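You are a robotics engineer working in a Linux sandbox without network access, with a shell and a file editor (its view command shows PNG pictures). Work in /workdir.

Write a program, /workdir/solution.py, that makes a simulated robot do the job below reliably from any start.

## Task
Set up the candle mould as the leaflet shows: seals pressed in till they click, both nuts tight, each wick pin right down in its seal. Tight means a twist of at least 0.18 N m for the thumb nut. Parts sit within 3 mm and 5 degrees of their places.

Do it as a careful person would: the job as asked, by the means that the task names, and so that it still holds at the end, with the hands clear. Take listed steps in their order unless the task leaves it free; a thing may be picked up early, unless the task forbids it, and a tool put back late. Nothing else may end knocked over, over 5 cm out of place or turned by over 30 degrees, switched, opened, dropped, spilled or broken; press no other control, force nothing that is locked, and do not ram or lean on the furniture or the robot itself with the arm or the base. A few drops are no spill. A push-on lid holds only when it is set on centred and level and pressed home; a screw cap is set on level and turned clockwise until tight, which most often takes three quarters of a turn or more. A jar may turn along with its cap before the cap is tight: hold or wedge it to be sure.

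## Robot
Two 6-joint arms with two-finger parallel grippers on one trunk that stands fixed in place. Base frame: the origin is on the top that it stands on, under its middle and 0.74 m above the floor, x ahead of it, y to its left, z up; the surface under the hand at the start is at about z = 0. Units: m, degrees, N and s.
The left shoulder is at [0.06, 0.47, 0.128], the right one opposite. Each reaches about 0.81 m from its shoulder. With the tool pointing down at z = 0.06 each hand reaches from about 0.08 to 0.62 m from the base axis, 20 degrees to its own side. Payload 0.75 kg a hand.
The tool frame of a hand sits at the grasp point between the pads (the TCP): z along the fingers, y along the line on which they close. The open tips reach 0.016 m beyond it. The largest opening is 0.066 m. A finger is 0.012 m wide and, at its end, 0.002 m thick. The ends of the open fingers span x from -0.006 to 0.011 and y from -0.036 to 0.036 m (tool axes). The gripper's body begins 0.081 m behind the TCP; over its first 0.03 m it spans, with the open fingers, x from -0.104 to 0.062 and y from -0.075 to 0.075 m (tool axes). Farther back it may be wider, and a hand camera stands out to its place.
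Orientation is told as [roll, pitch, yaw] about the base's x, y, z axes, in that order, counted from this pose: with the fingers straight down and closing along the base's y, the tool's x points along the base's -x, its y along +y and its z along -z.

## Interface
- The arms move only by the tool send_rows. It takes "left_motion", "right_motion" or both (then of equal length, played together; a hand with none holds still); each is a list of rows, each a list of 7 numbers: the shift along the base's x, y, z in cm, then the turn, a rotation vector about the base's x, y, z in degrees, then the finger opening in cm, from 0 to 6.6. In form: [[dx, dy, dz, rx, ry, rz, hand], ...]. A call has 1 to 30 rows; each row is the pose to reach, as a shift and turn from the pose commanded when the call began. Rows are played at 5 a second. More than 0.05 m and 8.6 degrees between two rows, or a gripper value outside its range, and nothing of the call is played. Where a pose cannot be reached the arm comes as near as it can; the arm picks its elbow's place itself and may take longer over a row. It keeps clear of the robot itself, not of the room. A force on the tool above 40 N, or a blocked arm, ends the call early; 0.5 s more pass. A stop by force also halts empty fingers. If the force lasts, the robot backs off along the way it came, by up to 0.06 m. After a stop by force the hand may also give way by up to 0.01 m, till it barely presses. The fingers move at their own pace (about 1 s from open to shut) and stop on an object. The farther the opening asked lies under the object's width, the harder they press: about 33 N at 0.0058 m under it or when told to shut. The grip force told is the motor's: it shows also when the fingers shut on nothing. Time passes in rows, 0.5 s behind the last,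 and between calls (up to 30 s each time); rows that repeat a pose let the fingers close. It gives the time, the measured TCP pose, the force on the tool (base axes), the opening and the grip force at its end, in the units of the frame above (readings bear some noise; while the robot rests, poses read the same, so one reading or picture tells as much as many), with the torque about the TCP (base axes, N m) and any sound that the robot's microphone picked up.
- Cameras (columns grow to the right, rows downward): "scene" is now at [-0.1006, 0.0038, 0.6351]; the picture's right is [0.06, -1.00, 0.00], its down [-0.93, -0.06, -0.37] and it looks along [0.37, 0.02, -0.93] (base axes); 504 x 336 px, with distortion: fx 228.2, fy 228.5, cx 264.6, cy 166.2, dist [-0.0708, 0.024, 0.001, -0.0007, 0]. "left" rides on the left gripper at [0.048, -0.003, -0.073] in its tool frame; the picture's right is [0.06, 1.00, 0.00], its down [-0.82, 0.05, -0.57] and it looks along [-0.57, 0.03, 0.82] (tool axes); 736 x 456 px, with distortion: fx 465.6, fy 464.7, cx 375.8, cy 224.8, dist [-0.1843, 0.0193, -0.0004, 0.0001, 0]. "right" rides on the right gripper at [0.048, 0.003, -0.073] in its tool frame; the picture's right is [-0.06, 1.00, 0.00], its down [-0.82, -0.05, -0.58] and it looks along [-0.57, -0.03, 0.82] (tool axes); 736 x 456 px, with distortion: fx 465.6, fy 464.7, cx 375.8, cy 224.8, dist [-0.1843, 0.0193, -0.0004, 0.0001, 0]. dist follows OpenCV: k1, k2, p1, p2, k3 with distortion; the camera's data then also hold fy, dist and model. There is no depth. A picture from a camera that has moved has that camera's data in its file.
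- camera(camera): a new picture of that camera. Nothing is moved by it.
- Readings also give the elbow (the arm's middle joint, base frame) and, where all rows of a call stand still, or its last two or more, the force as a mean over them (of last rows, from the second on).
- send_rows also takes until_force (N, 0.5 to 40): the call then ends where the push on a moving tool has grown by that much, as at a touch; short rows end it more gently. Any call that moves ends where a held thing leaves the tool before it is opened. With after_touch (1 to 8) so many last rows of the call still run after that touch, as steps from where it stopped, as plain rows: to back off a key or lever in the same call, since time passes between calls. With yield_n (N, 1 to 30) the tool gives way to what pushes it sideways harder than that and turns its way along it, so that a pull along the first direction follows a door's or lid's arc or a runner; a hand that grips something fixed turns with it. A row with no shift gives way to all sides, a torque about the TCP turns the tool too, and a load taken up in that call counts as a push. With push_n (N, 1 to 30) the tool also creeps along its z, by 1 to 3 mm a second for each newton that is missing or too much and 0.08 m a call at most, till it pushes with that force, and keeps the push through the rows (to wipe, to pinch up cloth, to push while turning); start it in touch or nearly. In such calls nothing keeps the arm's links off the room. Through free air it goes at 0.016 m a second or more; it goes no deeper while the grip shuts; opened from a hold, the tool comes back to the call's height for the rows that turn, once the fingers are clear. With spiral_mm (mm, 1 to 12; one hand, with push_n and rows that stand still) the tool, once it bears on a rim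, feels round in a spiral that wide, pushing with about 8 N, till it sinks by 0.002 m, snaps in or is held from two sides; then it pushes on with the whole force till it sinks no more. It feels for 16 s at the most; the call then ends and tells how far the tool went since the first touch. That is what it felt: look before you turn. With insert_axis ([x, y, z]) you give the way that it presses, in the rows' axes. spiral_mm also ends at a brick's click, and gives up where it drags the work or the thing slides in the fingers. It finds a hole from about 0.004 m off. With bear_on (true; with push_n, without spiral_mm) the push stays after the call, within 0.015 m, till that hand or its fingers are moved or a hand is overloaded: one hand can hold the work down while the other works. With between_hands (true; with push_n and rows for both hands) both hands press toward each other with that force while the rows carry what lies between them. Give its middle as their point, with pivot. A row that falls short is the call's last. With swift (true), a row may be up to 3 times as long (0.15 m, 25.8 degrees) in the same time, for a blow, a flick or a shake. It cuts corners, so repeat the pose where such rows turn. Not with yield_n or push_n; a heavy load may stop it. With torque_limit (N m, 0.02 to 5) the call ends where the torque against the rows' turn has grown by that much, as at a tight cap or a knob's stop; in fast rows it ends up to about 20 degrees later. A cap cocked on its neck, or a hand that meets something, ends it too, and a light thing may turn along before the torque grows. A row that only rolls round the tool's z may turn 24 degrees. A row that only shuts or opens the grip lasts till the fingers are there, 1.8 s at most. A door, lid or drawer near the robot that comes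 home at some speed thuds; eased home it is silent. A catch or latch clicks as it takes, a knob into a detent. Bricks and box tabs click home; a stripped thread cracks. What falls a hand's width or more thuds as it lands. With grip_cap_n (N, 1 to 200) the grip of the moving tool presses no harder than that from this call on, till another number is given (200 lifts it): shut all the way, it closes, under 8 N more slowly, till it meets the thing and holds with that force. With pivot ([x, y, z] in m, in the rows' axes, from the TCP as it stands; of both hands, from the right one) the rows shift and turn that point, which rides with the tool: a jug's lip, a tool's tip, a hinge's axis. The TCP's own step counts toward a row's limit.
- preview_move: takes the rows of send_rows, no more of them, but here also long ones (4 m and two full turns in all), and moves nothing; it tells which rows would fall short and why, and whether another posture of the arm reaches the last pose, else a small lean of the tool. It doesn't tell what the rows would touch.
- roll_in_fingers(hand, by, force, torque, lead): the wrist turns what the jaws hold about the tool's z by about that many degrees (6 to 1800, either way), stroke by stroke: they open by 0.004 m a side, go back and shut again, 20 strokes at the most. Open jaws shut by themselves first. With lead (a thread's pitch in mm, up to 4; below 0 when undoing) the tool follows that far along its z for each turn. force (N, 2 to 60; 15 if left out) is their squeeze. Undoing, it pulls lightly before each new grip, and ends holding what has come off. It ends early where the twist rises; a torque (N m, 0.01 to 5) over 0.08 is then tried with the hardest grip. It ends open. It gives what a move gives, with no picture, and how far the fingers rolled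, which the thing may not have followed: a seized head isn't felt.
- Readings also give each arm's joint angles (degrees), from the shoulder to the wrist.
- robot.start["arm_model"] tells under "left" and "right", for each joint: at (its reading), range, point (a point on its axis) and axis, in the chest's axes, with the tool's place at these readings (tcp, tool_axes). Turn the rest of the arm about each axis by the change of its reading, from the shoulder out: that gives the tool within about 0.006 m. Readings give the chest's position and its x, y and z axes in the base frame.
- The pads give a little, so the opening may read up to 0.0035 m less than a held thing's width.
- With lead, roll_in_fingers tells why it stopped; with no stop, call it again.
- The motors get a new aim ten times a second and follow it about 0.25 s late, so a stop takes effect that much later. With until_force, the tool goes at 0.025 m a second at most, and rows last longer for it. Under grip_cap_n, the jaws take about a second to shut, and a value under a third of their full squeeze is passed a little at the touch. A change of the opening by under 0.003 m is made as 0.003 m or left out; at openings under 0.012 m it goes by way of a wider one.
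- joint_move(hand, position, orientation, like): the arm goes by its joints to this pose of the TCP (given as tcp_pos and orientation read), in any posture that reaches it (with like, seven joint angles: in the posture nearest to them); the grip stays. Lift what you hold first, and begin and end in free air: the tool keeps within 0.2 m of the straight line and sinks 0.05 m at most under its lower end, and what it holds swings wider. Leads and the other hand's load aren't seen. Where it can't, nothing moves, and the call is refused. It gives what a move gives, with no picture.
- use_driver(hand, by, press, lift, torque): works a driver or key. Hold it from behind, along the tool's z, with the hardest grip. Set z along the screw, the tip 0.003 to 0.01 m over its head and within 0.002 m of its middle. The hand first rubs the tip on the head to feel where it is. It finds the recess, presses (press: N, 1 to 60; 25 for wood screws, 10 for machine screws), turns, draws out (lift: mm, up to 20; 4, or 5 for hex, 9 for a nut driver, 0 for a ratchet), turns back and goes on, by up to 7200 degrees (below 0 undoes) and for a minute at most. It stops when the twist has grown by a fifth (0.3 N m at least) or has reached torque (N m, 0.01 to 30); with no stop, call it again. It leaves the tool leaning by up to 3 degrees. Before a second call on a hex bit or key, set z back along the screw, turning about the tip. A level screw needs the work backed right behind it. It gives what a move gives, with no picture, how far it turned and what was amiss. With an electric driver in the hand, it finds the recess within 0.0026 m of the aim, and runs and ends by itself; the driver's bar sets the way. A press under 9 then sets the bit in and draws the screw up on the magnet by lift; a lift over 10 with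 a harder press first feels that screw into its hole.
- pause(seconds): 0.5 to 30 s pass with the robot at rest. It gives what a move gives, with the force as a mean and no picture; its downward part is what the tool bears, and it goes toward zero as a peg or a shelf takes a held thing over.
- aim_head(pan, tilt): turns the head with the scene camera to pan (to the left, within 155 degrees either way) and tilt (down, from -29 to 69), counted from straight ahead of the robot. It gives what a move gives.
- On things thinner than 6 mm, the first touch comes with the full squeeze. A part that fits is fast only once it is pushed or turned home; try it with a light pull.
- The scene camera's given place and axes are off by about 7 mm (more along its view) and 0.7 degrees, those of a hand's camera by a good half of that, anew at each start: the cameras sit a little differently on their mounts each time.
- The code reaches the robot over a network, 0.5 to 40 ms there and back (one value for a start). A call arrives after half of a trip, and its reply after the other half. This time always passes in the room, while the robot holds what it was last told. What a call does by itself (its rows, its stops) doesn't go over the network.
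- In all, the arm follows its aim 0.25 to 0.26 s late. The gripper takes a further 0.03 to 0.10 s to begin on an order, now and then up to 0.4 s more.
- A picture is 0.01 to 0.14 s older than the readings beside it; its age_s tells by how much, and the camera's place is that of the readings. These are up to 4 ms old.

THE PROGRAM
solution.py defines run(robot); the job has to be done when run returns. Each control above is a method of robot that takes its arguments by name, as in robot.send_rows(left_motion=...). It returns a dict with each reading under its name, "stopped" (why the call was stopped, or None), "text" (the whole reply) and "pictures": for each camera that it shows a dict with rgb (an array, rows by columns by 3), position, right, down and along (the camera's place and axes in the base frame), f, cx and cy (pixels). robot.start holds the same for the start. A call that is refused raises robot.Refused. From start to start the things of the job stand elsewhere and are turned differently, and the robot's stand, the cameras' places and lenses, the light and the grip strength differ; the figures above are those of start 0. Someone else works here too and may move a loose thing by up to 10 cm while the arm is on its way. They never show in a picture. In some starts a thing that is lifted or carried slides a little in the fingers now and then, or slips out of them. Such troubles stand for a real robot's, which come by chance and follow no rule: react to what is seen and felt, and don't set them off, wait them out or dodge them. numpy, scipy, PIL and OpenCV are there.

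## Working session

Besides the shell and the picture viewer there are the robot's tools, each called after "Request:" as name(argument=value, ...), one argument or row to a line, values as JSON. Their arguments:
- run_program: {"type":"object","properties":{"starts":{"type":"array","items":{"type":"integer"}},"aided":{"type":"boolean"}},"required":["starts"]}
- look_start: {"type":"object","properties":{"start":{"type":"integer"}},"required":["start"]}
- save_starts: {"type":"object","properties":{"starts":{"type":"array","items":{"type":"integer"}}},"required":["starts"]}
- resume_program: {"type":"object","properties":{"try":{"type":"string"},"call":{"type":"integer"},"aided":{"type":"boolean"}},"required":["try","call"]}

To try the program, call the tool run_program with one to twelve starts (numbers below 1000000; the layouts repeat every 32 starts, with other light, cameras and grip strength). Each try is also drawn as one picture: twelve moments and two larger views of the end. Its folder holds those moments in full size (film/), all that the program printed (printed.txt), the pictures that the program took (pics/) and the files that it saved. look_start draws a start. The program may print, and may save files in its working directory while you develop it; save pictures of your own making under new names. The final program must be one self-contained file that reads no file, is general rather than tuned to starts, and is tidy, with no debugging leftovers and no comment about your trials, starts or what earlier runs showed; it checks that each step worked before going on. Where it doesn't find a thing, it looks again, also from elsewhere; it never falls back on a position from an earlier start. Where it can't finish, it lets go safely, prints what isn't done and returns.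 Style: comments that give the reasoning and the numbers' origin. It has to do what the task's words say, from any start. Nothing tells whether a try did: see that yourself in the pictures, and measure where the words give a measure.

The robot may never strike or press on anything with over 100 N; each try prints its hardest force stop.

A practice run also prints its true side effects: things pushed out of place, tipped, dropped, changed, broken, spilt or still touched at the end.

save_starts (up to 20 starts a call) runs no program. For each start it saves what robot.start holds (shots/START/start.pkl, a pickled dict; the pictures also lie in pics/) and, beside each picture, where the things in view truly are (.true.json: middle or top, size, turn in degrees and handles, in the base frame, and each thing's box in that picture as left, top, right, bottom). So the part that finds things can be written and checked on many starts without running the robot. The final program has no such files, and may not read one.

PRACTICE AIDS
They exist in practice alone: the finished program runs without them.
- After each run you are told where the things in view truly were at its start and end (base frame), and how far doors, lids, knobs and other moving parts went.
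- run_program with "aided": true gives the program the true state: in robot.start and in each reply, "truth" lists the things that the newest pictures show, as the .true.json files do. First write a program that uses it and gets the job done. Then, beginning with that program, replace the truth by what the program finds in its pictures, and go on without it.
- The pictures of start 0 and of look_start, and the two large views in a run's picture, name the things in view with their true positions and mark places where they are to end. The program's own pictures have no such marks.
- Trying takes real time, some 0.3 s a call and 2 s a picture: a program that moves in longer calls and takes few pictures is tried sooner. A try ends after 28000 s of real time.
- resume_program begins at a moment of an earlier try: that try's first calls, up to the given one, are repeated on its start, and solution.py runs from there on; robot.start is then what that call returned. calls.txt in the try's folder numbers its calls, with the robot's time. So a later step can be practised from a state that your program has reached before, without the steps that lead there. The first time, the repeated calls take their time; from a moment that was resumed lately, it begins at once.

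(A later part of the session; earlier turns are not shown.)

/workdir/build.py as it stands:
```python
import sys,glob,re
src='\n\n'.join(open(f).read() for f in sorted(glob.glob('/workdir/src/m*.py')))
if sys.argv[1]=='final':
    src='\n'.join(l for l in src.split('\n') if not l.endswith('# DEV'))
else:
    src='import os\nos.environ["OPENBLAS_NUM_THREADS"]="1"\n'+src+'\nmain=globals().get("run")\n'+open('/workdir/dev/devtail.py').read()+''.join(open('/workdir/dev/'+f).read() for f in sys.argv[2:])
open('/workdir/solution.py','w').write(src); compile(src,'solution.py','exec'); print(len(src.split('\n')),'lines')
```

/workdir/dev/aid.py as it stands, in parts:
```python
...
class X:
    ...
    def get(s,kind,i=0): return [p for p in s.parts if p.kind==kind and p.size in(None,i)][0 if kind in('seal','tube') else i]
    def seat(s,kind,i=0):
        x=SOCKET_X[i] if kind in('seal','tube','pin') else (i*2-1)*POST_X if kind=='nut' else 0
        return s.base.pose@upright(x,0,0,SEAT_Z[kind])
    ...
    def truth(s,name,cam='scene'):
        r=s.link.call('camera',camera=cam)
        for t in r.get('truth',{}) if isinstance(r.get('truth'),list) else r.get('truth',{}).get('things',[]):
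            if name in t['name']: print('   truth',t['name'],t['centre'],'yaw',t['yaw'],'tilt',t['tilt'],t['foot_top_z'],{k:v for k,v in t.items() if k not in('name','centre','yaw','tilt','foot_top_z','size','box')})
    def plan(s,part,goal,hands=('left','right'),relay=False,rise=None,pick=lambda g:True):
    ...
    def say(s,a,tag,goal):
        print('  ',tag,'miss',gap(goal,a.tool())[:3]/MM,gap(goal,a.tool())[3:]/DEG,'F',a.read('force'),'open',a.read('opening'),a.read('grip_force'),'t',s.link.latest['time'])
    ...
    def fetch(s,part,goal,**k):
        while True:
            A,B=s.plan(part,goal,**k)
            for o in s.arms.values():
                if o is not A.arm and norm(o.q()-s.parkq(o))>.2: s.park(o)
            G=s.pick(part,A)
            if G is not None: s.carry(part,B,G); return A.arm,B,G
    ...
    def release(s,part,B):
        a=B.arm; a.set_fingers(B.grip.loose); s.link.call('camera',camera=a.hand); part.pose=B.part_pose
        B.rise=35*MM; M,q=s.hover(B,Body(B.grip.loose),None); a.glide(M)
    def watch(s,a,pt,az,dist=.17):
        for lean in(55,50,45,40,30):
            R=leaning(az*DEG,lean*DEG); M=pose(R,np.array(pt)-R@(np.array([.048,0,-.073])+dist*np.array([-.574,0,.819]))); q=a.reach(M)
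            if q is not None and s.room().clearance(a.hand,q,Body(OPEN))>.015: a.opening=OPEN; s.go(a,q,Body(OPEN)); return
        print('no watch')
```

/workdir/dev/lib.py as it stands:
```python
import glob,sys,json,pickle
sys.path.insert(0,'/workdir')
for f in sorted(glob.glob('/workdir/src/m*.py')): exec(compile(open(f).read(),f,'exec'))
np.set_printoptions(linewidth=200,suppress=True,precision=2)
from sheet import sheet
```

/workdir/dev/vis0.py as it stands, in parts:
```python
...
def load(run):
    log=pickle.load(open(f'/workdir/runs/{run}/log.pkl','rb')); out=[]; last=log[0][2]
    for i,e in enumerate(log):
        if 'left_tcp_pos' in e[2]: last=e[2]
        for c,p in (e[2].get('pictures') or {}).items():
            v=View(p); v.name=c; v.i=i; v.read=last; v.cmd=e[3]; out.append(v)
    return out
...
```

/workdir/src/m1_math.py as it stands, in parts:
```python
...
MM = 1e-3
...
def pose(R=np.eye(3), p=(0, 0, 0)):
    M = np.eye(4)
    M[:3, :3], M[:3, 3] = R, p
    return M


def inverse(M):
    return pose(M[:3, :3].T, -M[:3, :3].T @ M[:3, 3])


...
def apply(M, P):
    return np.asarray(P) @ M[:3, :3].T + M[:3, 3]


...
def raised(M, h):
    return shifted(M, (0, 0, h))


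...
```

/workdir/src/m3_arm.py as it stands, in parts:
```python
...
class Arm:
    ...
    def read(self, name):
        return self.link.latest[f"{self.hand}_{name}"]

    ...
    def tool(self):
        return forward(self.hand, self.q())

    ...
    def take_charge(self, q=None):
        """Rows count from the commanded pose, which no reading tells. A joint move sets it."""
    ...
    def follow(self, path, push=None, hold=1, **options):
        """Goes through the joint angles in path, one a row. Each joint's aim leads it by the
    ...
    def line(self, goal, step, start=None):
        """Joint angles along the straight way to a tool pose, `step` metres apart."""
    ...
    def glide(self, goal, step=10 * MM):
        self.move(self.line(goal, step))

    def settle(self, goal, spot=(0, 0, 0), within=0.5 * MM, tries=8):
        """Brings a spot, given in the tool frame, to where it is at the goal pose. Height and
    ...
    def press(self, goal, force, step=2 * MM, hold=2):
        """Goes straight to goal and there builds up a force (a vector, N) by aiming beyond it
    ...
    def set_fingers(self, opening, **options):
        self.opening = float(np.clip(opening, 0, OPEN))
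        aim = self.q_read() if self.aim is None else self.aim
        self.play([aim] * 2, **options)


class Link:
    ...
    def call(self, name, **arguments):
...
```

```bash
cd /workdir && cat dev/vis0.py dev/fitbase.py dev/fing1.py sheet.py; cat dev/x5.py; tail -20 runs/015_start3/calls.txt; ls runs
```

```text
import numpy as np, cv2, pickle
from scipy.spatial.transform import Rotation as Rot
from scipy.optimize import least_squares
def T(R=np.eye(3),p=(0,0,0)):
    M=np.eye(4); M[:3,:3]=R; M[:3,3]=p; return M
def inv(M): return T(M[:3,:3].T,-M[:3,:3].T@M[:3,3])
def rv(w): return cv2.Rodrigues(np.asarray(w,float))[0]
def ex(x): return T(rv(x[3:6]),x[:3])
def lg(M): return np.r_[M[:3,3],Rot.from_matrix(M[:3,:3]).as_rotvec()]
def ap(M,P): return np.asarray(P)@M[:3,:3].T+M[:3,3]
R0=np.diag([-1.,1,-1])
def rpy(r,p,y): return Rot.from_euler('xyz',[r,p,y],degrees=True).as_matrix()@R0
def Rz(d): return rv([0,0,np.radians(d)])
class View:
    def __init__(s,pic):
        s.rgb=pic['rgb']; s.f=np.array([pic['f'],pic['fy']]); s.c=np.array([pic['cx'],pic['cy']]); s.d=np.array(pic['dist'],float)
        U,_,V=np.linalg.svd(np.array([pic['right'],pic['down'],pic['along']]).T)
        s.T=T(U@V,pic['position'])
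        s.im=cv2.GaussianBlur(s.rgb.astype(np.float32),(0,0),0.8); s.h,s.w=s.rgb.shape[:2]
        s.mask=np.zeros((s.h,s.w),np.uint8)
    def px(s,P):
        P=np.asarray(P); z=np.maximum(P[...,2],1e-4); x=P[...,0]/z; y=P[...,1]/z; r=np.minimum(x*x+y*y,2.0); k1,k2,p1,p2,k3=s.d
        g=1+k1*r+k2*r*r
        return np.stack([x*g+2*p1*x*y+p2*(r+2*x*x),y*g+p1*(r+2*y*y)+2*p2*x*y],-1)*s.f+s.c
    def ray(s,uv):
        K=np.array([[s.f[0],0,s.c[0]],[0,s.f[1],s.c[1]],[0,0,1]])
        q=cv2.undistortPointsIter(np.asarray(uv,float).reshape(-1,1,2),K,s.d,None,None,(3,30,1e-8)).reshape(-1,2)
        return np.c_[q,np.ones(len(q))]
    def samp(s,im,uv):
        sh=uv.shape[:-1]; u=uv.reshape(sh[0],-1,2).astype(np.float32)
        o=cv2.remap(im,u[...,0],u[...,1],cv2.INTER_LINEAR,borderMode=cv2.BORDER_REPLICATE)
        return o.reshape(sh+im.shape[2:])
def circ(c,r,n=48,a0=0,a1=2*np.pi):
    a=a0+(np.arange(n)+.5)/n*(a1-a0); return np.array(c)+r*np.c_[np.cos(a),np.sin(a),0*a], np.c_[-np.sin(a),np.cos(a),0*a]
def line(a,b,n):
    a=np.array(a,float);b=np.array(b,float); t=(np.arange(n)+.5)/n; return a+t[:,None]*(b-a), np.tile((b-a)/np.linalg.norm(b-a),(n,1))
def sil(c,r,z0,z1,eye,n):
    d=eye[:2]-np.array(c[:2]); L=np.linalg.norm(d); a=np.arctan2(d[1],d[0]); b=np.arccos(min(r/L,1)); o=[]
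    for s in(1,-1):
        q=np.array(c[:2])+r*np.array([np.cos(a+s*b),np.sin(a+s*b)]); o.append(line([*q,z0],[*q,z1],n) if s<0 else line([*q,z1],[*q,z0],n))
    return o
def hit_cyl(P,eye,c,r,z0,z1):
    d=eye-P; o=P[:,:2]-c[:2]; a=(d[:,:2]**2).sum(1)+1e-12; b=(o*d[:,:2]).sum(1); cc=(o*o).sum(1)-r*r; D=b*b-a*cc; s=np.sqrt(np.maximum(D,0))
    ta=(z0-P[:,2])/(d[:,2]+1e-12); tb=(z1-P[:,2])/(d[:,2]+1e-12)
    lo=np.maximum.reduce([(-b-s)/a,np.minimum(ta,tb),0*a]); hi=np.minimum.reduce([(-b+s)/a,np.maximum(ta,tb),0*a+1])
    return (D>0)&(hi>lo)
def hit_box(P,eye,lo,hi):
    d=eye-P+1e-12; ta=(np.array(lo)-P)/d; tb=(np.array(hi)-P)/d
    return np.minimum(np.maximum(ta,tb).min(1),1)>np.maximum(np.minimum(ta,tb).max(1),0)
def search(v,M,P,Tn,rng,im=None,pol=None):
    """edge search; returns uv of the edge, normals, strength"""
    im=v.im if im is None else im
    uv=v.px(ap(M,P)); t=v.px(ap(M,P+Tn*1e-4))-uv; t/=np.linalg.norm(t,axis=1,keepdims=True)+1e-12; n=np.c_[t[:,1],-t[:,0]]
    st=0.5; k=np.arange(-rng-1,rng+1.01,st)
    g=uv[:,None,None]+k[None,:,None,None]*n[:,None,None]+np.array([-1.5,0,1.5])[None,None,:,None]*t[:,None,None]
    pr=v.samp(im,g).mean(2); pr=pr.reshape(len(P),len(k),-1)
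    G=np.linalg.norm(pr[:,2:]-pr[:,:-2],axis=2); kk=k[1:-1]
    if pol is not None: G=G*((pr[:,2:]-pr[:,:-2]).sum(2)*pol[:,None]>=0)
    pk=(G[:,1:-1]>=G[:,2:])&(G[:,1:-1]>G[:,:-2])
    sc=np.where(pk,np.sqrt(G[:,1:-1])*np.exp(-0.5*(kk[1:-1]/(0.7*rng))**2),0); j=sc.argmax(1)+1; i=np.arange(len(P))
    a,b,c=G[i,j-1],G[i,j],G[i,j+1]; off=kk[j]+st*np.clip(0.5*(a-c)/(a-2*b+c-1e-9),-1,1)
    ok=(sc.max(1)>0)&(uv[:,0]>3)&(uv[:,0]<v.w-4)&(uv[:,1]>3)&(uv[:,1]<v.h-4)&(v.samp(v.mask,uv[:,None])[:,0]==0)&(ap(M,P)[:,2]>0.01)
    return uv+off[:,None]*n,n,b*ok
def load(run):
    log=pickle.load(open(f'/workdir/runs/{run}/log.pkl','rb')); out=[]; last=log[0][2]
    for i,e in enumerate(log):
        if 'left_tcp_pos' in e[2]: last=e[2]
        for c,p in (e[2].get('pictures') or {}).items():
            v=View(p); v.name=c; v.i=i; v.read=last; v.cmd=e[3]; out.append(v)
    return out
def draw(v,items,scale=2,flip=True):
    im=cv2.resize((255*(v.rgb[:,:,::-1]/255.)**0.7).astype(np.uint8),None,fx=scale,fy=scale,interpolation=cv2.INTER_CUBIC)
    for uv,col in items:
        for p in np.asarray(uv).reshape(-1,2):
            if abs(p).max()<3000: cv2.circle(im,tuple(int(x*16) for x in (p+.5)*scale-.5),14,col,-1,cv2.LINE_AA,4)
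    return np.ascontiguousarray(im[::-1,::-1]) if flip and v.name!='scene' else im
import sys; sys.path.insert(0,'/workdir/dev'); sys.path.insert(0,'/workdir')
from vis0 import *
from sheet import sheet
S=dict(L=.115,W=.04,H=.018,rc=.008,x1=-.057,x2=-.008,x3=.049,r1=.0175,r2=.0215,r3=.0255,px=.098,pr=.004,ph=.152)
def model(S,eye):
    L,W,H,rc=S['L'],S['W'],S['H'],S['rc']; E=[]
    for z in (H,0):
        for s in(1,-1):
            E+= [line([-s*(L-rc),-s*W,z],[s*(L-rc),-s*W,z],30),line([s*L,-s*(W-rc),z],[s*L,s*(W-rc),z],12)]
        for k,(a,b) in enumerate([(1,1),(-1,1),(-1,-1),(1,-1)]): E.append(circ([a*(L-rc),b*(W-rc),z],rc,3,k*np.pi/2,(k+1)*np.pi/2))
    n0=sum(len(e[0]) for e in E)
    for k in'123': E.append(circ([S['x'+k],0,H],S['r'+k],36))
    for s in(1,-1): E+=sil([s*S['px'],0],S['pr'],H+.002,.149,eye,20)
    P=np.vstack([e[0] for e in E]); Tn=np.vstack([e[1] for e in E])
    out=np.c_[Tn[:,1],-Tn[:,0],0*Tn[:,0]]; front=((eye-P)*out).sum(1)>0
    vis=np.ones(len(P),bool); vis[:n0]=(P[:n0,2]>0.001)|front[:n0]
    for s in(1,-1):
        h=hit_cyl(P,eye,np.array([s*S['px'],0]),S['pr']+.0015,H,.153); h[-80:]=False; vis&=~h
    return P,Tn,vis
def fingermask(V):
    m=np.median(np.array([v.im.max(2) for v in V]),0); mx=np.max(np.array([v.im.max(2) for v in V]),0)
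    return cv2.dilate((mx<70).astype(np.uint8),np.ones((9,9),np.uint8))
def fit(v,M,S,rngs=(12,8,5,3,2)):
    for rng in rngs:
        P,Tn,vis=model(S,inv(M)[:3,3]); pol=np.zeros(len(P)); pol[-188:-80]=-1; q,n,g=search(v,M,P,Tn,rng,pol=pol); w=np.minimum(g/4,1)*vis
        f=lambda x:w*((v.px(ap(M@ex(x),P))-q)*n).sum(1)
        r=least_squares(f,np.zeros(6),loss='cauchy',f_scale=max(rng/5,.4),x_scale=[.001]*3+[.01]*3,max_nfev=8); M=M@ex(r.x)
    return M,q,n,w,r.fun
def coarse(v,M):
    im=v.im; gr=np.clip((im[...,1]-im[...,0])/(im.sum(2)+10)*30,-1,1)*(1-v.mask)
    P=np.array([[a*.115,b*.04,z] for a in(1,-1) for b in(1,-1) for z in(0,.016)]); uv=v.px(ap(M,P))
    t=np.zeros((v.h,v.w),np.float32); cv2.fillConvexPoly(t,cv2.convexHull(uv.astype(np.int32)),1)
    R=70; sc=cv2.matchTemplate(cv2.copyMakeBorder(gr.astype(np.float32),R,R,R,R,cv2.BORDER_CONSTANT),t,cv2.TM_CCORR)
    j,i=np.unravel_index(sc.argmax(),sc.shape); d=(np.array([i,j])-R)/v.f
    return T(rv([-d[1],d[0],0]))@M
if __name__=='__main__':
    V=[v for v in load('007_start3') if 0<v.i<92]
    for h in('left','right'):
        m=fingermask([v for v in V if v.name==h])
        for v in V:
            if v.name==h: v.mask=m
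    B=T(Rz(-90),[.305,-.03,0])
    for v in V: v.M=fit(v,coarse(v,inv(v.T)@B),S)[0]
    keys=['W','H','rc','x1','x2','x3','r1','r2','r3','px','pr']
    for it in range(8):
        for v in V: v.M,v.q,v.n,v.wt,v.res=fit(v,v.M,S,(4,3,2))
        # Gauss-Newton with poses marginalised
        A=0;b=0
        for v in V:
            eye=inv(v.M)[:3,3]
            def f(x):
                S2=dict(S)
                for k,d in zip(keys,x[6:]): S2[k]+=d
                return v.wt*((v.px(ap(v.M@ex(x),model(S2,eye)[0]))-v.q)*v.n).sum(1)
            n=6+len(keys); r=f(np.zeros(n)); J=np.array([(f(e*1e-6)-r)/1e-6 for e in np.eye(n)]).T; w=1/(1+(r/.5)**2); Hh=J.T@(J*w[:,None]); g=J.T@(w*r)
            K=Hh[6:,:6]@np.linalg.inv(Hh[:6,:6]); A=A+Hh[6:,6:]-K@Hh[:6,6:]; b=b+g[6:]-K@g[:6]
        for k,d in zip(keys,-np.linalg.solve(A,b)): S[k]+=d
        print({k:round(float(S[k])*1000,2) for k in keys},np.round(np.mean([np.median(abs(v.res[v.wt>.5])) for v in V]),3))
    if 0: sheet([draw(v,[(v.px(ap(v.M,model(S,inv(v.M)[:3,3])[0]))[v.wt>0],(0,0,255))])[100:800,300:1200] for v in V[::8]],2,'/workdir/v/a.png')
    pickle.dump([(v.name,v.i,v.T,B@inv(v.M),v.read,v.cmd,np.median(abs(v.res[v.wt>.5]))) for v in V],open('/workdir/dev/calib.pkl','wb'))
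    for v in V:
        d=lg(inv(v.T)@B@inv(v.M)); print(v.name,v.i,np.round(d[:3]*1000,1),np.round(np.degrees(d[3:]),2),round(np.median(abs(v.res[v.wt>.5])),2))
import sys; sys.path.insert(0,'/workdir')
from kin import *
from sheet import sheet
np.set_printoptions(linewidth=200,suppress=True,precision=2)
V=[]
for s in range(32):
    d=pickle.load(open(f'/workdir/shots/{s}/start.pkl','rb'))
    for h in('left','right'):
        v=View(d['pictures'][h]); v.name=h; v.read=d; v.key=(s,h); V.append(v)
V+=[v for v in load('007_start3') if v.i in(113,115,117)]
for v in V:
    if not hasattr(v,'key'): v.key=(3,'left')
    h=v.name; v.Mn=inv(T(rpy(*v.read[h+'_orientation']),v.read[h+'_tcp_pos']))@v.T; v.o=v.read[h+'_opening']

N={}
for v in V[:64]: N[v.key]=v.Mn
# vertices for the finger on +y, y measured from half the opening
X=np.array([[6,0,17],[-6,0,17],[-22,3.5,-25],[6,1.5,17],[19,16,-20]])*1e-3
def model(X,o):
    E=[]
    for s in(1,-1):
        Y=(X+[0,o/2,0])*[1,s,1]
        f=lambda a,b,n,t0=.12,t1=.88:line(*( (a+(b-a)*t0,a+(b-a)*t1) if s>0 else (a+(b-a)*t1,a+(b-a)*t0)),n)
        E+=[f(Y[0],Y[1],8),f(Y[1],Y[2],24,.04,1),f(Y[4],Y[3],24,0,.96)]
    return np.vstack([e[0] for e in E]),np.vstack([e[1] for e in E])
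for h in("left","right"):
    a=np.array([lg(N[k]) for k in N if k[1]==h]); print(a.mean(0)*[1e3,1e3,1e3,57.296,57.296,57.296],a.std(0)*[1e3,1e3,1e3,57,57,57]); print(np.round(a.mean(0),4).tolist())
    for k in N:
        if k[1]==h: N[k]=ex(a.mean(0))
mx={k:np.zeros(6) for k in N}
def M_(v,x): return inv(N[v.key]@ex(x))
def meas(v,rng):
    P,Tn=model(X,v.o); v.lim=cv2.GaussianBlur(v.rgb.astype(np.float32).mean(2),(0,0),.8)
    v.q,v.n,g=search(v,M_(v,mx[v.key]),P,Tn,rng,im=v.lim,pol=np.full(len(P),POL)); v.wt=np.minimum(g/6,1)
def res(v,x,X): return v.wt*((v.px(ap(M_(v,x),model(X,v.o)[0]))-v.q)*v.n).sum(1)
POL=-1
PR=np.array([.003]*3+[.005]*3)
for it,rng in enumerate([40,30,20,12,8,5,3,3,2,2]):
    A=np.eye(15)/.003**2*.01;b=np.zeros(15)
    blocks={}
    for v in V:
        meas(v,rng)
    for inner in range(3):
        A=np.eye(15)/.003**2;b=np.zeros(15); blocks={k:[np.diag(np.r_[1/PR**2,np.zeros(15)]),np.r_[mx[k]/PR**2,np.zeros(15)]] for k in N}
        for v in V:
            f=lambda z:res(v,mx[v.key]+z[:6],X+z[6:].reshape(5,3)); r=f(np.zeros(21)); J=np.array([(f(e*1e-6)-r)/1e-6 for e in np.eye(21)]).T
            w=1/(1+(r/max(rng/3,.5))**2)/max(rng/3,1)**2; blocks[v.key][0]+=J.T@(J*w[:,None]); blocks[v.key][1]+=J.T@(w*r)
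        for H,g in blocks.values():
            K=H[6:,:6]@np.linalg.inv(H[:6,:6]); A+=H[6:,6:]-K@H[:6,6:]; b+=g[6:]-K@g[:6]
        d=-np.linalg.solve(A,b); X=X+d.reshape(5,3)
        for k,(H,g) in blocks.items(): mx[k]=mx[k]-np.linalg.solve(H[:6,:6],g[:6]+H[:6,6:]@d)
    print(rng,(X*1000).ravel(),np.mean([np.median(abs(res(v,mx[v.key],X))) for v in V]),np.mean([v.wt.mean() for v in V]))
a=np.array(list(mx.values())); print(a.mean(0)*[1e3,1e3,1e3,57,57,57],a.std(0)*[1e3,1e3,1e3,57,57,57],abs(a).max(0)*[1e3,1e3,1e3,57,57,57])
for h in('left','right'): print(mx[(3,h)]*[1e3,1e3,1e3,57,57,57])
sheet([draw(v,[(v.px(ap(M_(v,mx[v.key]),model(X,v.o)[0])),(0,0,255))],1,False) for v in V[:3]+V[-3:]],2,'/workdir/v/a.png')
import sys,cv2,numpy as np,pickle
def pics(run):
    log=pickle.load(open(f'/workdir/runs/{run}/log.pkl','rb'))
    out=[]
    for i,e in enumerate(log):
        for c,p in (e[2].get('pictures') or {}).items():
            if i>0: out.append((i,c,p,e[2]))
    return out
def sheet(ims,cols,out,scale=1):
    ims=[cv2.resize(i,None,fx=scale,fy=scale,interpolation=cv2.INTER_CUBIC if scale>1 else cv2.INTER_AREA) if scale!=1 else i for i in ims]
    h=max(i.shape[0] for i in ims); w=max(i.shape[1] for i in ims); rows=(len(ims)+cols-1)//cols
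    M=np.zeros((rows*h,cols*w,3),np.uint8)
    for k,i in enumerate(ims): M[k//cols*h:k//cols*h+i.shape[0],k%cols*w:k%cols*w+i.shape[1]]=i
    cv2.imwrite(out,M)
if __name__=='__main__':
    run,out,cols=sys.argv[1:4]; sel=[int(x) for x in sys.argv[4:]]
    ims=[]
    for i,c,p,r in pics(run):
        if sel and i not in sel: continue
        im=p['rgb'][:,:,::-1]
        if c!='scene': im=im[::-1,::-1]
        im=np.ascontiguousarray((255*(im/255.)**0.75).astype(np.uint8)); cv2.putText(im,f'{i} {c}',(4,14),0,0.5,(0,255,255),1); ims.append(im)
    sheet(ims,int(cols),out)
def main(robot):
    if 'left_tcp_pos' not in robot.start: robot.start=robot.pause(seconds=.5)
    x=X(robot)
    for i in(0,1,2):
        for k in('seal','tube'): x.get(k,i).pose=x.seat(k,i)
    for a in x.arms.values(): a.opening=a.read('opening')
    a=x.arms['right']; a.opening=0; L=x.arms['left']; L.take_charge(); a.take_charge()
    x.get('pan').pose=raised(x.seat('pan'),.05); x.watch(L,(.305,.068,.14),-40,.24)
    for kind in('pan','bridge'):
        part=x.get(kind)
        if kind=='pan':
            B=Station(a,[g for g in grips_of(part) if g.lean==20][0],x.seat('pan'),.06,0)
            A,B=x.plan(part,x.seat('pan'),hands=['right'],pick=lambda g:g.lean==20) if 0 else (None,B)
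            B.tool=pose(leaning(90*DEG,20*DEG),np.array([.3049,0,0])+np.array([0,a.tool()[1,3]+.003,a.tool()[2,3]-(155-104)*MM])); tip=(0,0,.02)
        else:
            a,B,G=x.fetch(part,x.seat(kind),hands=['right']); tip=apply(inverse(G),(0,0,0)); x.watch(L,(.305,.068,.14),-40,.24)
        M=raised(B.tool,POST_TOP-SEAT_Z[kind]+4*MM); a.glide(M,4*MM); a.settle(M,tip,.4*MM); x.say(a,'above',M); x.truth(kind,a.hand)
        x.link.call('camera',camera='left')
        for z in np.arange(POST_TOP-4*MM,SEAT_Z[kind]-5*MM,-8*MM):
            M=raised(B.tool,z-SEAT_Z[kind]); a.follow(a.line(M,2*MM)); x.say(a,'z %.0f'%(z/MM),M)
        x.truth(kind,a.hand); x.release(part,B); x.truth(kind,a.hand); x.truth('base'); x.link.call('camera',camera='left')
    x.park(a)
254 297.8 s send_rows
255 298.7 s send_rows
256 299.6 s send_rows
257 300.6 s send_rows
258 301.5 s send_rows
259 302.4 s send_rows
260 302.4 s camera
261 302.5 s camera
262 304.4 s send_rows
263 306.1 s send_rows
264 307.6 s send_rows
265 309.6 s send_rows
266 309.6 s camera
267 311.1 s send_rows
268 311.2 s camera
269 312.7 s send_rows
270 312.7 s camera
271 312.8 s camera
272 312.8 s camera
273 316.6 s send_rows
002_start1
004_start5
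005_start3
006_start3
007_start3
008_start3
008_start36
009_start3
009_start40
010_start3
011_start3
011_start40
012_start3
013_start3
014_start3
015_start3
016_start3
017_start3
```

View /workdir/start0/pics/000_scene.png

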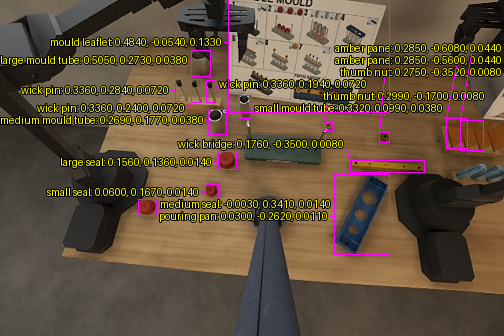

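```bash
cd /workdir && python3 - <<'E'
import pickle
t=pickle.load(open('dev/truth.pkl','rb'))[3]
for x in t: print(x['name'],x['centre'],x['size'],x['yaw'],x['tilt'],x['foot_top_z'])
E
cat dev/t.py; cat runs/015_start3/printed.txt | tail -30
```

```text
small mould tube [0.186, -0.037, 0.038] [0.032, 0.032, 0.075] 42.0 0 [0.0, 0.075]
medium mould tube [0.362, 0.322, 0.038] [0.04, 0.04, 0.075] -71.0 0 [0.0, 0.075]
large mould tube [0.504, 0.338, 0.038] [0.048, 0.048, 0.075] -180.0 0 [0.0, 0.075]
pouring pan [0.093, -0.201, 0.011] [0.222, 0.058, 0.022] -63.0 0 [0.0, 0.022]
wick bridge [0.332, -0.279, 0.008] [0.222, 0.018, 0.016] -75.0 0 [0.0, 0.016]
wick pin [0.436, 0.284, 0.072] [0.014, 0.014, 0.133] -90.0 1 [0.005, 0.138]
wick pin [0.436, 0.24, 0.072] [0.014, 0.014, 0.133] -90.0 1 [0.005, 0.138]
wick pin [0.436, 0.194, 0.072] [0.014, 0.014, 0.133] -90.0 1 [0.005, 0.138]
small seal [0.366, 0.173, 0.014] [0.034, 0.034, 0.027] -88.0 0 [0.0, 0.027]
medium seal [0.278, 0.397, 0.014] [0.042, 0.042, 0.027] 4.0 0 [0.0, 0.027]
large seal [0.257, 0.154, 0.014] [0.05, 0.05, 0.027] 137.0 0 [0.0, 0.027]
thumb nut [0.432, -0.175, 0.008] [0.028, 0.028, 0.016] 72.0 0 [0.0, 0.016]
thumb nut [0.407, -0.365, 0.008] [0.028, 0.028, 0.016] -162.0 0 [0.0, 0.016]
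mould base [0.305, -0.03, 0.076] [0.23, 0.08, 0.152] -90.0 0 [0.0, 0.152]
mould leaflet [0.604, 0.032, 0.133] [0.42, 0.193, 0.265] -89.0 0 [0.0, 0.265]
from lib import *
import time
exec(open('/workdir/dev/aid.py').read())
class R: start={}
x=X(R())
for kind,n in(('seal',3),('tube',3),('pan',1),('bridge',1),('nut',2),('pin',3)):
    for i in range(n):
        t=time.time(); p=x.get(kind,i); r=x.plan(p,x.seat(kind,i)); p.pose=x.seat(kind,i); print(kind,i,bool(r),'%.1fs'%(time.time()-t))
no watch
   above miss [-0.83  0.64  0.71] [-0.22  0.13  0.05] F [-1.2, -0.1, -8.8] open 0.0578 32.8 t 265.1
   truth pouring pan [0.304, -0.029, 0.169] yaw -90.0 tilt 0 [0.157, 0.18] {}
   z 148 miss [ 0.35  0.11 -2.89] [-0.43  0.13  0.22] F [0.4, 0.3, 3.4] open 0.0578 33.3 t 266.9
   z 140 miss [-0.05 -0.61 -3.25] [-0.31 -0.05  0.02] F [11.0, 15.0, -1.0] open 0.0578 32.6 t 268.2
   z 132 miss [ 0.05 -0.62 -3.73] [-0.4  -0.14  0.13] F [0.9, 0.1, 2.5] open 0.0578 33.0 t 269.5
   z 124 miss [-0.04 -0.76 -4.26] [-0.61  0.14  0.18] F [0.0, 0.7, 3.0] open 0.0578 33.0 t 270.9
   z 116 miss [ 0.06 -0.33 -1.02] [-0.29 -0.22  0.09] F [8.9, 11.5, -1.3] open 0.0578 33.0 t 272.0
   z 108 miss [ 0.08 -0.46 -2.62] [-0.79  0.05  0.13] F [-0.3, 0.6, 1.9] open 0.0578 33.3 t 273.5
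   z 100 miss [-0.15 -0.47  0.07] [-0.19 -0.02  0.06] F [7.8, 11.8, -2.3] open 0.0578 32.4 t 274.8
   truth pouring pan [0.305, -0.03, 0.112] yaw -90.0 tilt 0 [0.101, 0.124] {}
   truth pouring pan [0.305, -0.03, 0.112] yaw -90.0 tilt 0 [0.101, 0.123] {}
   truth mould base [0.305, -0.03, 0.076] yaw -90.0 tilt 0 [0.0, 0.152] {}
plan bridge right lean 0 cost 1.8 [ 35.   9. 122.   0.  50. -70.] [ 61.  31.  60.   0.  89. -29.]
   at grip miss [0.34 0.32 0.29] [-0.14  0.18 -0.11] F [-0.4, 0.2, -8.4] open 0.0338 0.1 t 285.6
   shut miss [0.34 0.43 0.7 ] [-0.12  0.08 -0.11] F [-0.1, 0.0, -1.2] open 0.0174 32.7 t 286.9
   lifted miss [-1.24  0.81 -0.89] [-0.04 -0.07 -0.16] F [1.0, 1.0, -9.7] open 0.0174 32.8 t 288.7
no watch
   above miss [0.96 0.37 3.47] [ 0.66 -0.25 -0.01] F [5.8, 9.6, -0.1] open 0.0174 32.9 t 302.4
   truth wick bridge [0.306, -0.03, 0.168] yaw -90.0 tilt 1 [0.158, 0.177] {}
   z 148 miss [-0.14  0.11  0.67] [ 0.15 -0.08  0.05] F [1.2, 2.8, 4.2] open 0.0174 33.4 t 304.4
   z 140 miss [-0.26  0.38 -1.52] [-0.05 -0.09  0.12] F [2.1, 5.8, 4.7] open 0.0174 33.2 t 306.1
   z 132 miss [-0.36  0.05  2.37] [ 0.15 -0.08  0.16] F [10.9, 20.0, 4.5] open 0.0174 33.1 t 307.6
   z 124 miss [-0.09  0.21  1.14] [0.15 0.12 0.02] F [0.7, 2.8, 4.7] open 0.0174 33.0 t 309.6
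   truth wick bridge [0.305, -0.031, 0.134] yaw -90.0 tilt 0 [0.125, 0.142] {}
   truth wick bridge [0.305, -0.03, 0.131] yaw -90.0 tilt 0 [0.123, 0.139] {}
   truth mould base [0.305, -0.03, 0.076] yaw -90.0 tilt 0 [0.0, 0.152] {}
real 146 cpu 3 calls 63
```

```bash
cd /workdir && cat > dev/x8.py <<'E'
def main(robot):
    if 'left_tcp_pos' not in robot.start: robot.start=robot.pause(seconds=.5)
    x=X(robot)
    for i in(0,1,2):
        for k in('seal','tube'): x.get(k,i).pose=x.seat(k,i)
    for k in('pan','bridge'): x.get(k).pose=x.seat(k)
    for a in x.arms.values(): a.opening=a.read('opening'); a.take_charge()
    R=x.arms['right']
    for i in (0,1,2):
        part=x.get('pin',2-i); S=x.seat('pin',2-i)
        a,B,G=x.fetch(part,raised(S,14*MM),hands=['left'],rise=(139+6-28-14)*MM); tip=apply(inverse(G),(0,0,0))
        if i==0: x.watch(R,(.305,-.04,.15),40,.22)
        M=raised(B.tool,B.rise); a.settle(M,tip,.4*MM); x.say(a,'above',M); x.truth('wick pin',a.hand); x.truth('wick pin','right')
        for z in (130,110,70,50,42):
            M=raised(B.tool,(z-42)*MM); a.follow(a.line(M,3*MM)); x.say(a,'z %.0f'%z,M)
            if z in(130,70): x.truth('wick pin',a.hand)
        x.truth('wick pin','right'); x.release(part,B); x.truth('wick pin','right')
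        part.pose=S
        if i==0: break
E
python3 build.py dev aid.py x8.py; cat > dev/t2.py <<'E'
from lib import *
exec(open('/workdir/dev/aid.py').read())
class R: start={}
x=X(R())
for i in(0,1,2):
    for k in('seal','tube'): x.get(k,i).pose=x.seat(k,i)
for k in('pan','bridge'): x.get(k).pose=x.seat(k)
for i in (2,1,0):
    p=x.get('pin',i); r=x.plan(p,raised(x.seat('pin',i),.014),hands=['left'],rise=.103); print(bool(r)); p.pose=x.seat('pin',i)
E
cd dev && python3 t2.py
```

```text
803 lines
plan pin left lean -65 cost 0.2 [-60.  19. 108.  75.  68.  59.] [-48.  40.  64. -68.  73. -83.]
True
plan pin left lean -65 cost 0.3 [-56.  13. 117.  78.  64.  56.] [-45.  23.  93. -76.  58. -74.]
True
plan pin left lean -60 cost 0.3 [-50.  26.  93.  54.  92.  55.] [-47.   8. 113. -79.  37. -79.]
True
```

Request:
resume_program(
  try="015_start3",
  call=273,
  aided=true,
)

```text
start 3: the program ran to its end; ended at 368 s after 38 calls; force stops 0; side effects: none; picture: runs/018_start3/film.png
truly, at the start (base frame, m): small mould tube middle [0.186, -0.037, 0.038], turned 42.0 degrees; medium mould tube middle [0.362, 0.322, 0.038], turned -71.0 degrees; large mould tube middle [0.504, 0.338, 0.038], turned -180.0 degrees; pouring pan middle [0.093, -0.201, 0.011], turned -63.0 degrees; wick bridge middle [0.332, -0.279, 0.008], turned -75.0 degrees; wick pin middle [0.436, 0.284, 0.072], turned -90.0 degrees; wick pin middle [0.436, 0.24, 0.072], turned -90.0 degrees; wick pin middle [0.436, 0.194, 0.072], turned -90.0 degrees; small seal middle [0.366, 0.173, 0.014], turned -88.0 degrees; medium seal middle [0.278, 0.397, 0.014], turned 4.0 degrees; large seal middle [0.257, 0.154, 0.014], turned 137.0 degrees; thumb nut middle [0.432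, -0.175, 0.008], turned 72.0 degrees; thumb nut middle [0.407, -0.365, 0.008], turned -162.0 degrees; mould base middle [0.305, -0.03, 0.076], turned -90.0 degrees; mould leaflet middle [0.604, 0.032, 0.133], turned -89.0 degrees
truly, at the end (base frame, m): small mould tube middle [0.305, 0.026, 0.069], turned -36.0 degrees; medium mould tube middle [0.305, -0.023, 0.069], turned -128.0 degrees; large mould tube middle [0.305, -0.08, 0.069], turned 165.0 degrees; pouring pan middle [0.305, -0.03, 0.112], turned -90.0 degrees; wick bridge middle [0.305, -0.03, 0.131], turned -90.0 degrees; wick pin middle [0.436, 0.284, 0.072], turned -90.0 degrees; wick pin middle [0.436, 0.24, 0.072], turned -90.0 degrees; wick pin middle [0.305, -0.08, 0.101], turned 128.0 degrees; small seal middle [0.305, 0.026, 0.029], turned -130.0 degrees; medium seal middle [0.305, -0.023, 0.029], turned -40.0 degrees; large seal middle [0.305, -0.08, 0.029], turned 150.0 degrees; thumb nut middle [0.432, -0.175, 0.008], turned 72.0 degrees; thumb nut middle [0.407, -0.365, 0.008], turned -162.0 degrees; mould base middle [0.305, -0.03, 0.076], turned -90.0 degrees; mould leaflet middle [0.604, 0.032, 0.133], turned -89.0 degrees
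plan pin left lean -65 cost 0.2 [-60.  19. 108.  75.  68.  59.] [-48.  40.  64. -68.  73. -83.]
   at grip miss [-0.02  0.44 -0.81] [-0.1   0.12  0.09] F [0.2, -2.6, 3.6] open 0.0299 0.0 t 327.9
   shut miss [-0.02  0.34 -1.01] [-0.02  0.14 -0.03] F [0.5, -0.8, 4.0] open 0.0125 33.2 t 329.2
   lifted miss [-0.73 -1.23 -1.11] [-0.04 -0.01 -0.04] F [1.7, 0.4, -7.3] open 0.0124 33.5 t 331.0
   above miss [-0.34  0.45 -0.13] [-0.24 -0.11  0.2 ] F [-13.6, 15.2, -4.6] open 0.0124 33.0 t 353.8
   truth wick pin [0.436, 0.284, 0.072] yaw -90.0 tilt 1 [0.005, 0.138] {}
   truth wick pin [0.436, 0.24, 0.072] yaw -90.0 tilt 1 [0.005, 0.138] {}
   truth wick pin [0.304, -0.079, 0.21] yaw 126.0 tilt 1 [0.143, 0.276] {}
   truth wick pin [0.436, 0.284, 0.072] yaw -90.0 tilt 1 [0.005, 0.138] {}
   truth wick pin [0.436, 0.24, 0.072] yaw -90.0 tilt 1 [0.005, 0.138] {}
   truth wick pin [0.304, -0.079, 0.21] yaw 126.0 tilt 1 [0.143, 0.276] {}
   z 130 miss [ 0.06 -0.13  1.23] [-0.1  -0.    0.14] F [3.7, -1.3, 5.1] open 0.0124 33.1 t 355.6
   truth wick pin [0.436, 0.284, 0.072] yaw -90.0 tilt 1 [0.005, 0.138] {}
   truth wick pin [0.436, 0.24, 0.072] yaw -90.0 tilt 1 [0.005, 0.138] {}
   truth wick pin [0.304, -0.08, 0.196] yaw 126.0 tilt 1 [0.129, 0.263] {}
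   z 110 miss [ 0.16 -0.4  -0.03] [-0.02 -0.09  0.04] F [2.5, -1.6, 4.7] open 0.0124 33.0 t 358.0
   z 70 miss [ 0.07 -0.33  1.37] [ 0.01 -0.11 -0.06] F [2.1, -1.5, 4.2] open 0.0124 33.1 t 361.5
   truth wick pin [0.436, 0.284, 0.072] yaw -90.0 tilt 1 [0.005, 0.138] {}
   truth wick pin [0.436, 0.24, 0.072] yaw -90.0 tilt 1 [0.005, 0.138] {}
   truth wick pin [0.304, -0.08, 0.136] yaw 125.0 tilt 1 [0.07, 0.203] {}
   z 50 miss [ 0.26 -0.39  0.42] [ 0.05 -0.08 -0.05] F [2.9, -1.7, 4.1] open 0.0124 32.8 t 363.9
   z 42 miss [-0.04 -0.28 -0.  ] [-0.04 -0.05 -0.16] F [1.7, -2.4, 4.9] open 0.0124 33.5 t 365.2
   truth wick pin [0.436, 0.284, 0.072] yaw -90.0 tilt 1 [0.005, 0.138] {}
   truth wick pin [0.436, 0.24, 0.072] yaw -90.0 tilt 1 [0.005, 0.138] {}
   truth wick pin [0.304, -0.08, 0.107] yaw 125.0 tilt 1 [0.041, 0.174] {}
   truth wick pin [0.436, 0.284, 0.072] yaw -90.0 tilt 1 [0.005, 0.138] {}
   truth wick pin [0.436, 0.24, 0.072] yaw -90.0 tilt 1 [0.005, 0.138] {}
   truth wick pin [0.305, -0.08, 0.101] yaw 128.0 tilt 2 [0.034, 0.167] {}
real 95 cpu 3 calls 39
```

```bash
cd /workdir && python3 sheet.py 018_start3 v/a.png 3; cat runs/018_start3/calls.txt | tail -42 | tr '\n' ';'
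```

```text
270 312.7 s camera;271 312.8 s camera;272 312.8 s camera;273 316.6 s send_rows;274 317.4 s joint_move;275 318.1 s joint_move;276 323.2 s send_rows;277 325.0 s send_rows;278 325.0 s camera;279 326.6 s send_rows;280 327.9 s send_rows;281 329.2 s send_rows;282 329.2 s camera;283 331.0 s send_rows;284 331.0 s camera;285 336.8 s send_rows;286 341.3 s send_rows;287 343.1 s send_rows;288 344.2 s send_rows;289 344.2 s camera;290 347.4 s send_rows;291 348.3 s send_rows;292 349.2 s send_rows;293 350.2 s send_rows;294 351.1 s send_rows;295 352.0 s send_rows;296 352.9 s send_rows;297 353.8 s send_rows;298 353.9 s camera;299 353.9 s camera;300 355.6 s send_rows;301 355.6 s camera;302 358.0 s send_rows;303 361.5 s send_rows;304 361.5 s camera;305 363.9 s send_rows;306 365.2 s send_rows;307 365.2 s camera;308 366.4 s send_rows;309 366.4 s camera;310 368.3 s send_rows;311 368.4 s camera;
```

View /workdir/v/a.png

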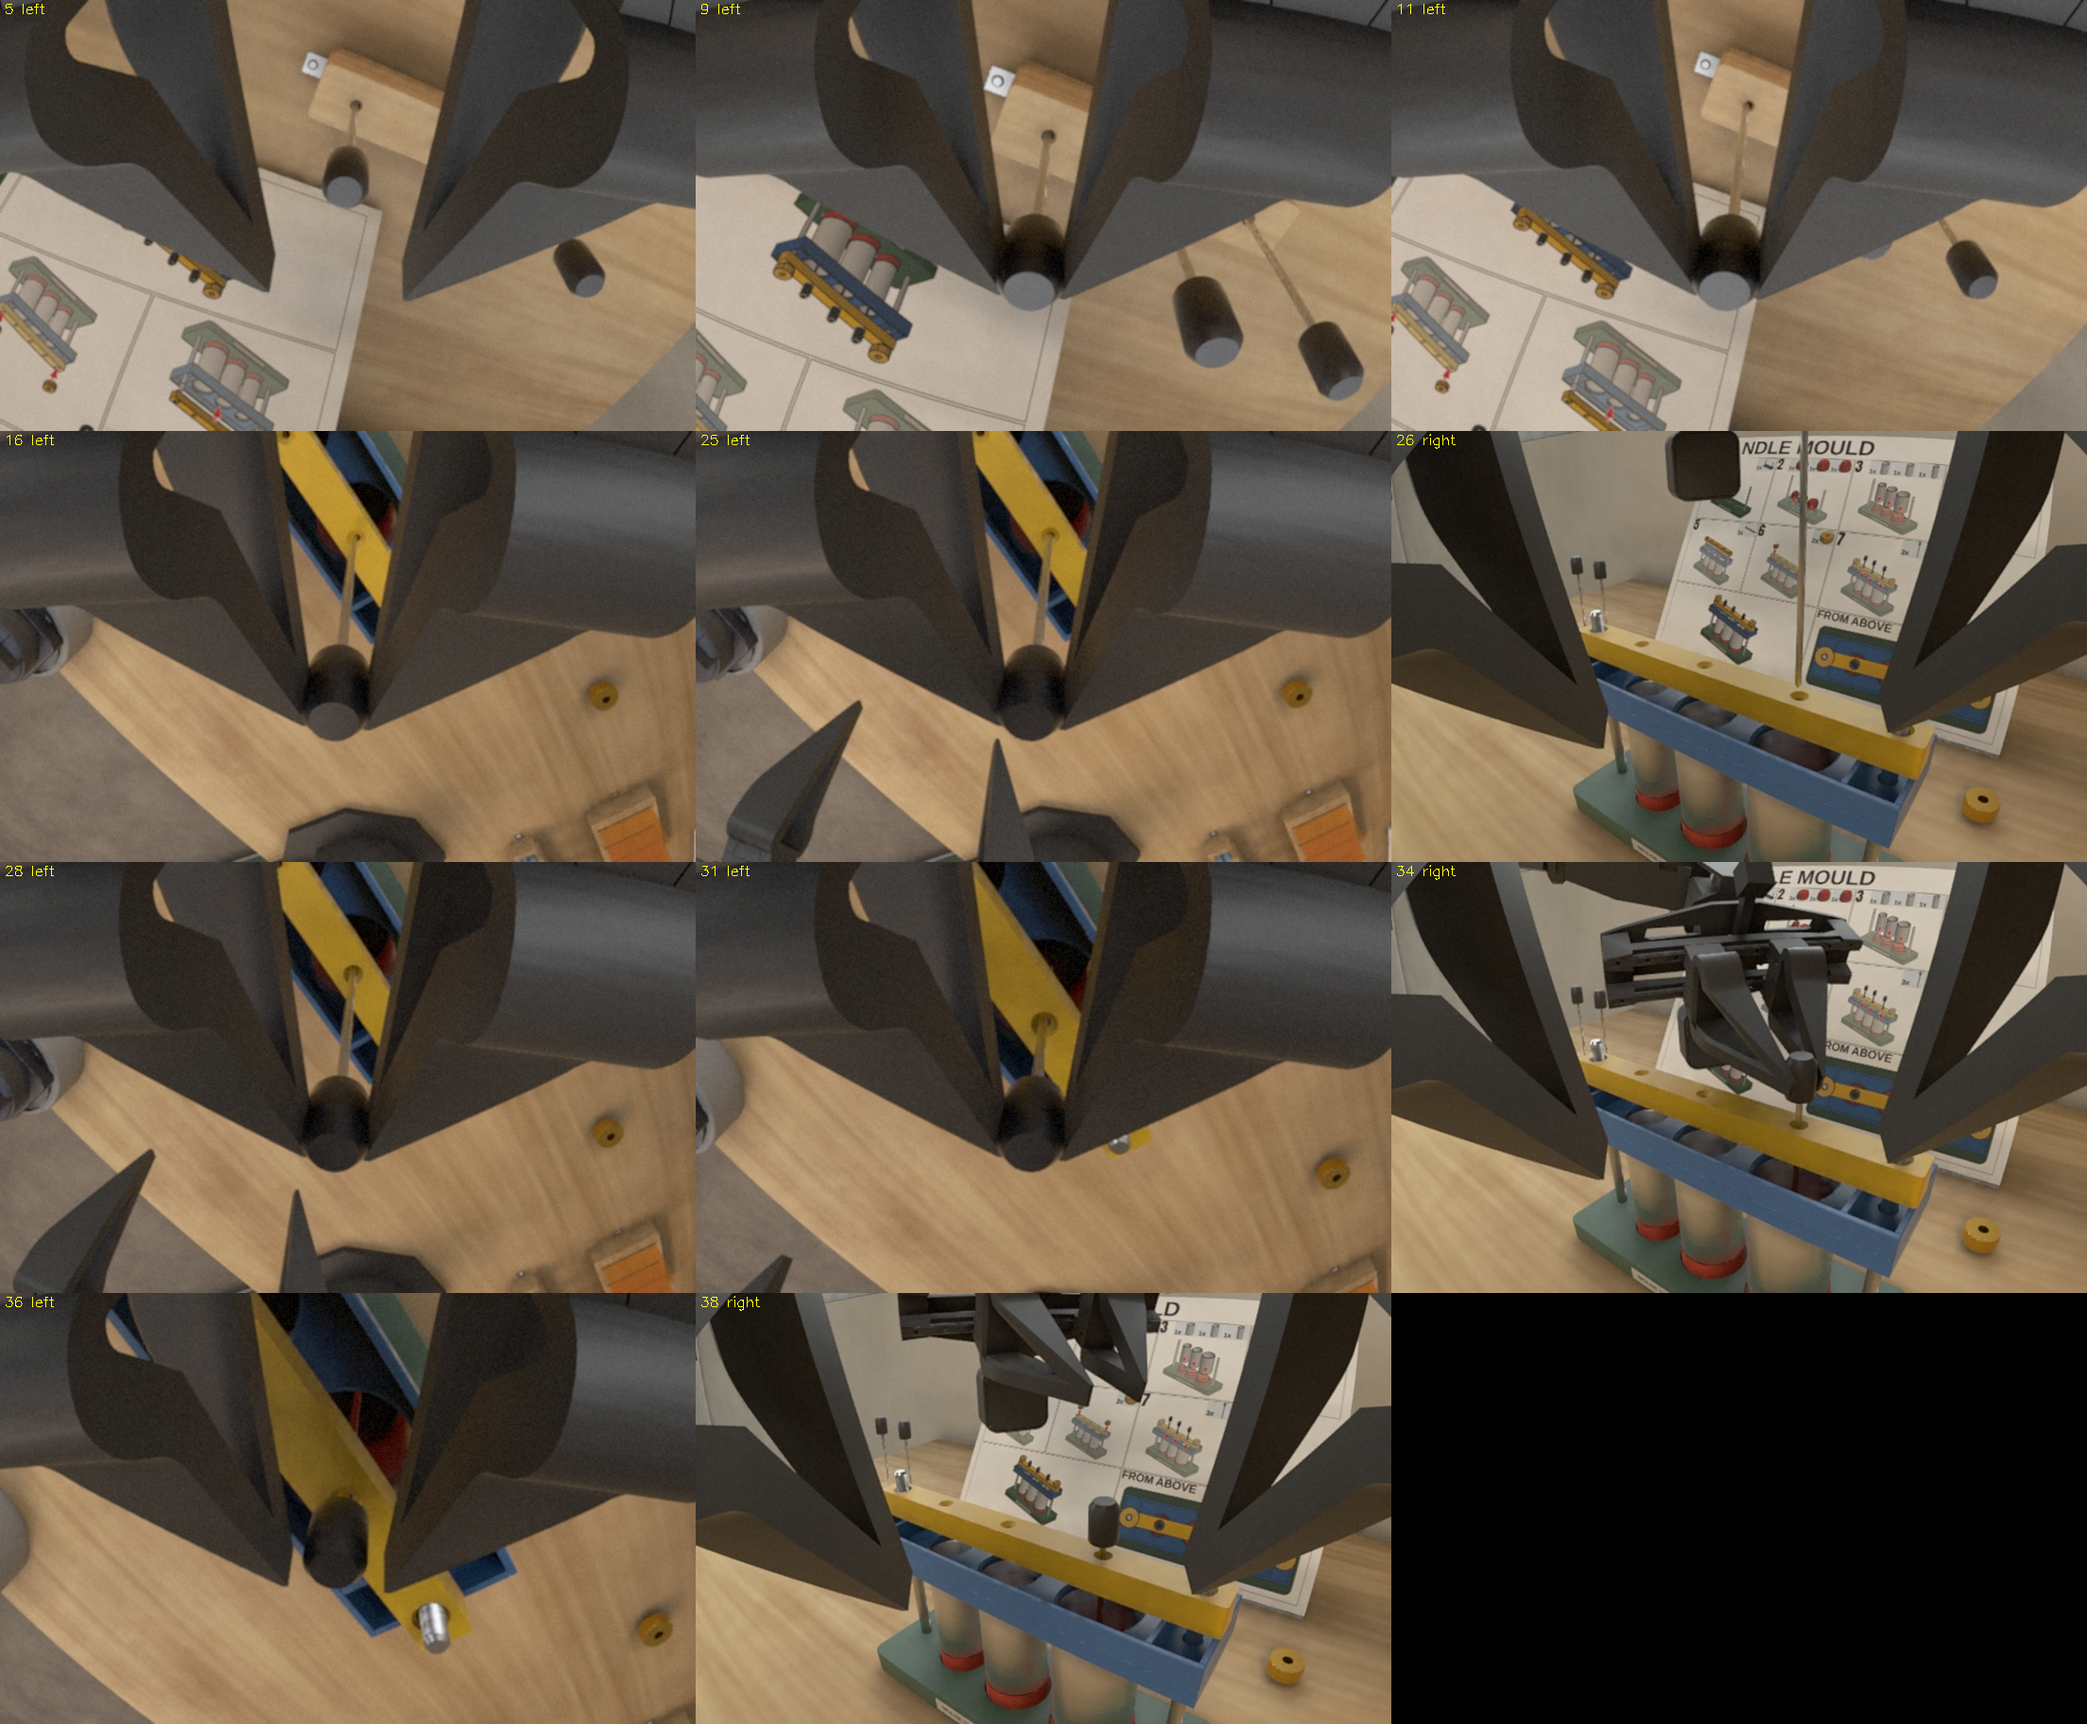

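```bash
cd /workdir && cat > dev/x9.py <<'E'
def main(robot):
    if 'left_tcp_pos' not in robot.start: robot.start=robot.pause(seconds=.5)
    x=X(robot)
    for i in(0,1,2):
        for k in('seal','tube'): x.get(k,i).pose=x.seat(k,i)
    for k in('pan','bridge'): x.get(k).pose=x.seat(k)
    for a in x.arms.values(): a.opening=a.read('opening')
    a=x.arms['left']; a.take_charge(); a.set_fingers(0)
    S=x.seat('pin',2); spot=np.array([-4,0,14])*MM
    R=a.tool()[:3,:3]; M=pose(R,S[:3,3]*[1,1,0]+(0,0,.167)-R@spot)
    a.glide(raised(M,.012)); a.settle(raised(M,.008),spot); x.link.call('camera',camera='right')
    a.glide(M,2*MM); x.say(a,'touch',M); x.truth('wick pin','right')
    for F in (3,6,10,15,22):
        M=raised(M,-1.5*MM); a.press(M,np.array([0,0,-F])); x.say(a,'F %d'%F,M); x.truth('wick pin','right')
    a.glide(raised(M,.03)); x.truth('wick pin','right')
E
sed -i "s/if name in t\['name'\]:/if name in t['name'] and not(name=='wick pin' and t['foot_top_z'][0]==.005):/" dev/aid.py; python3 build.py dev aid.py x9.py
```

```text
799 lines
```

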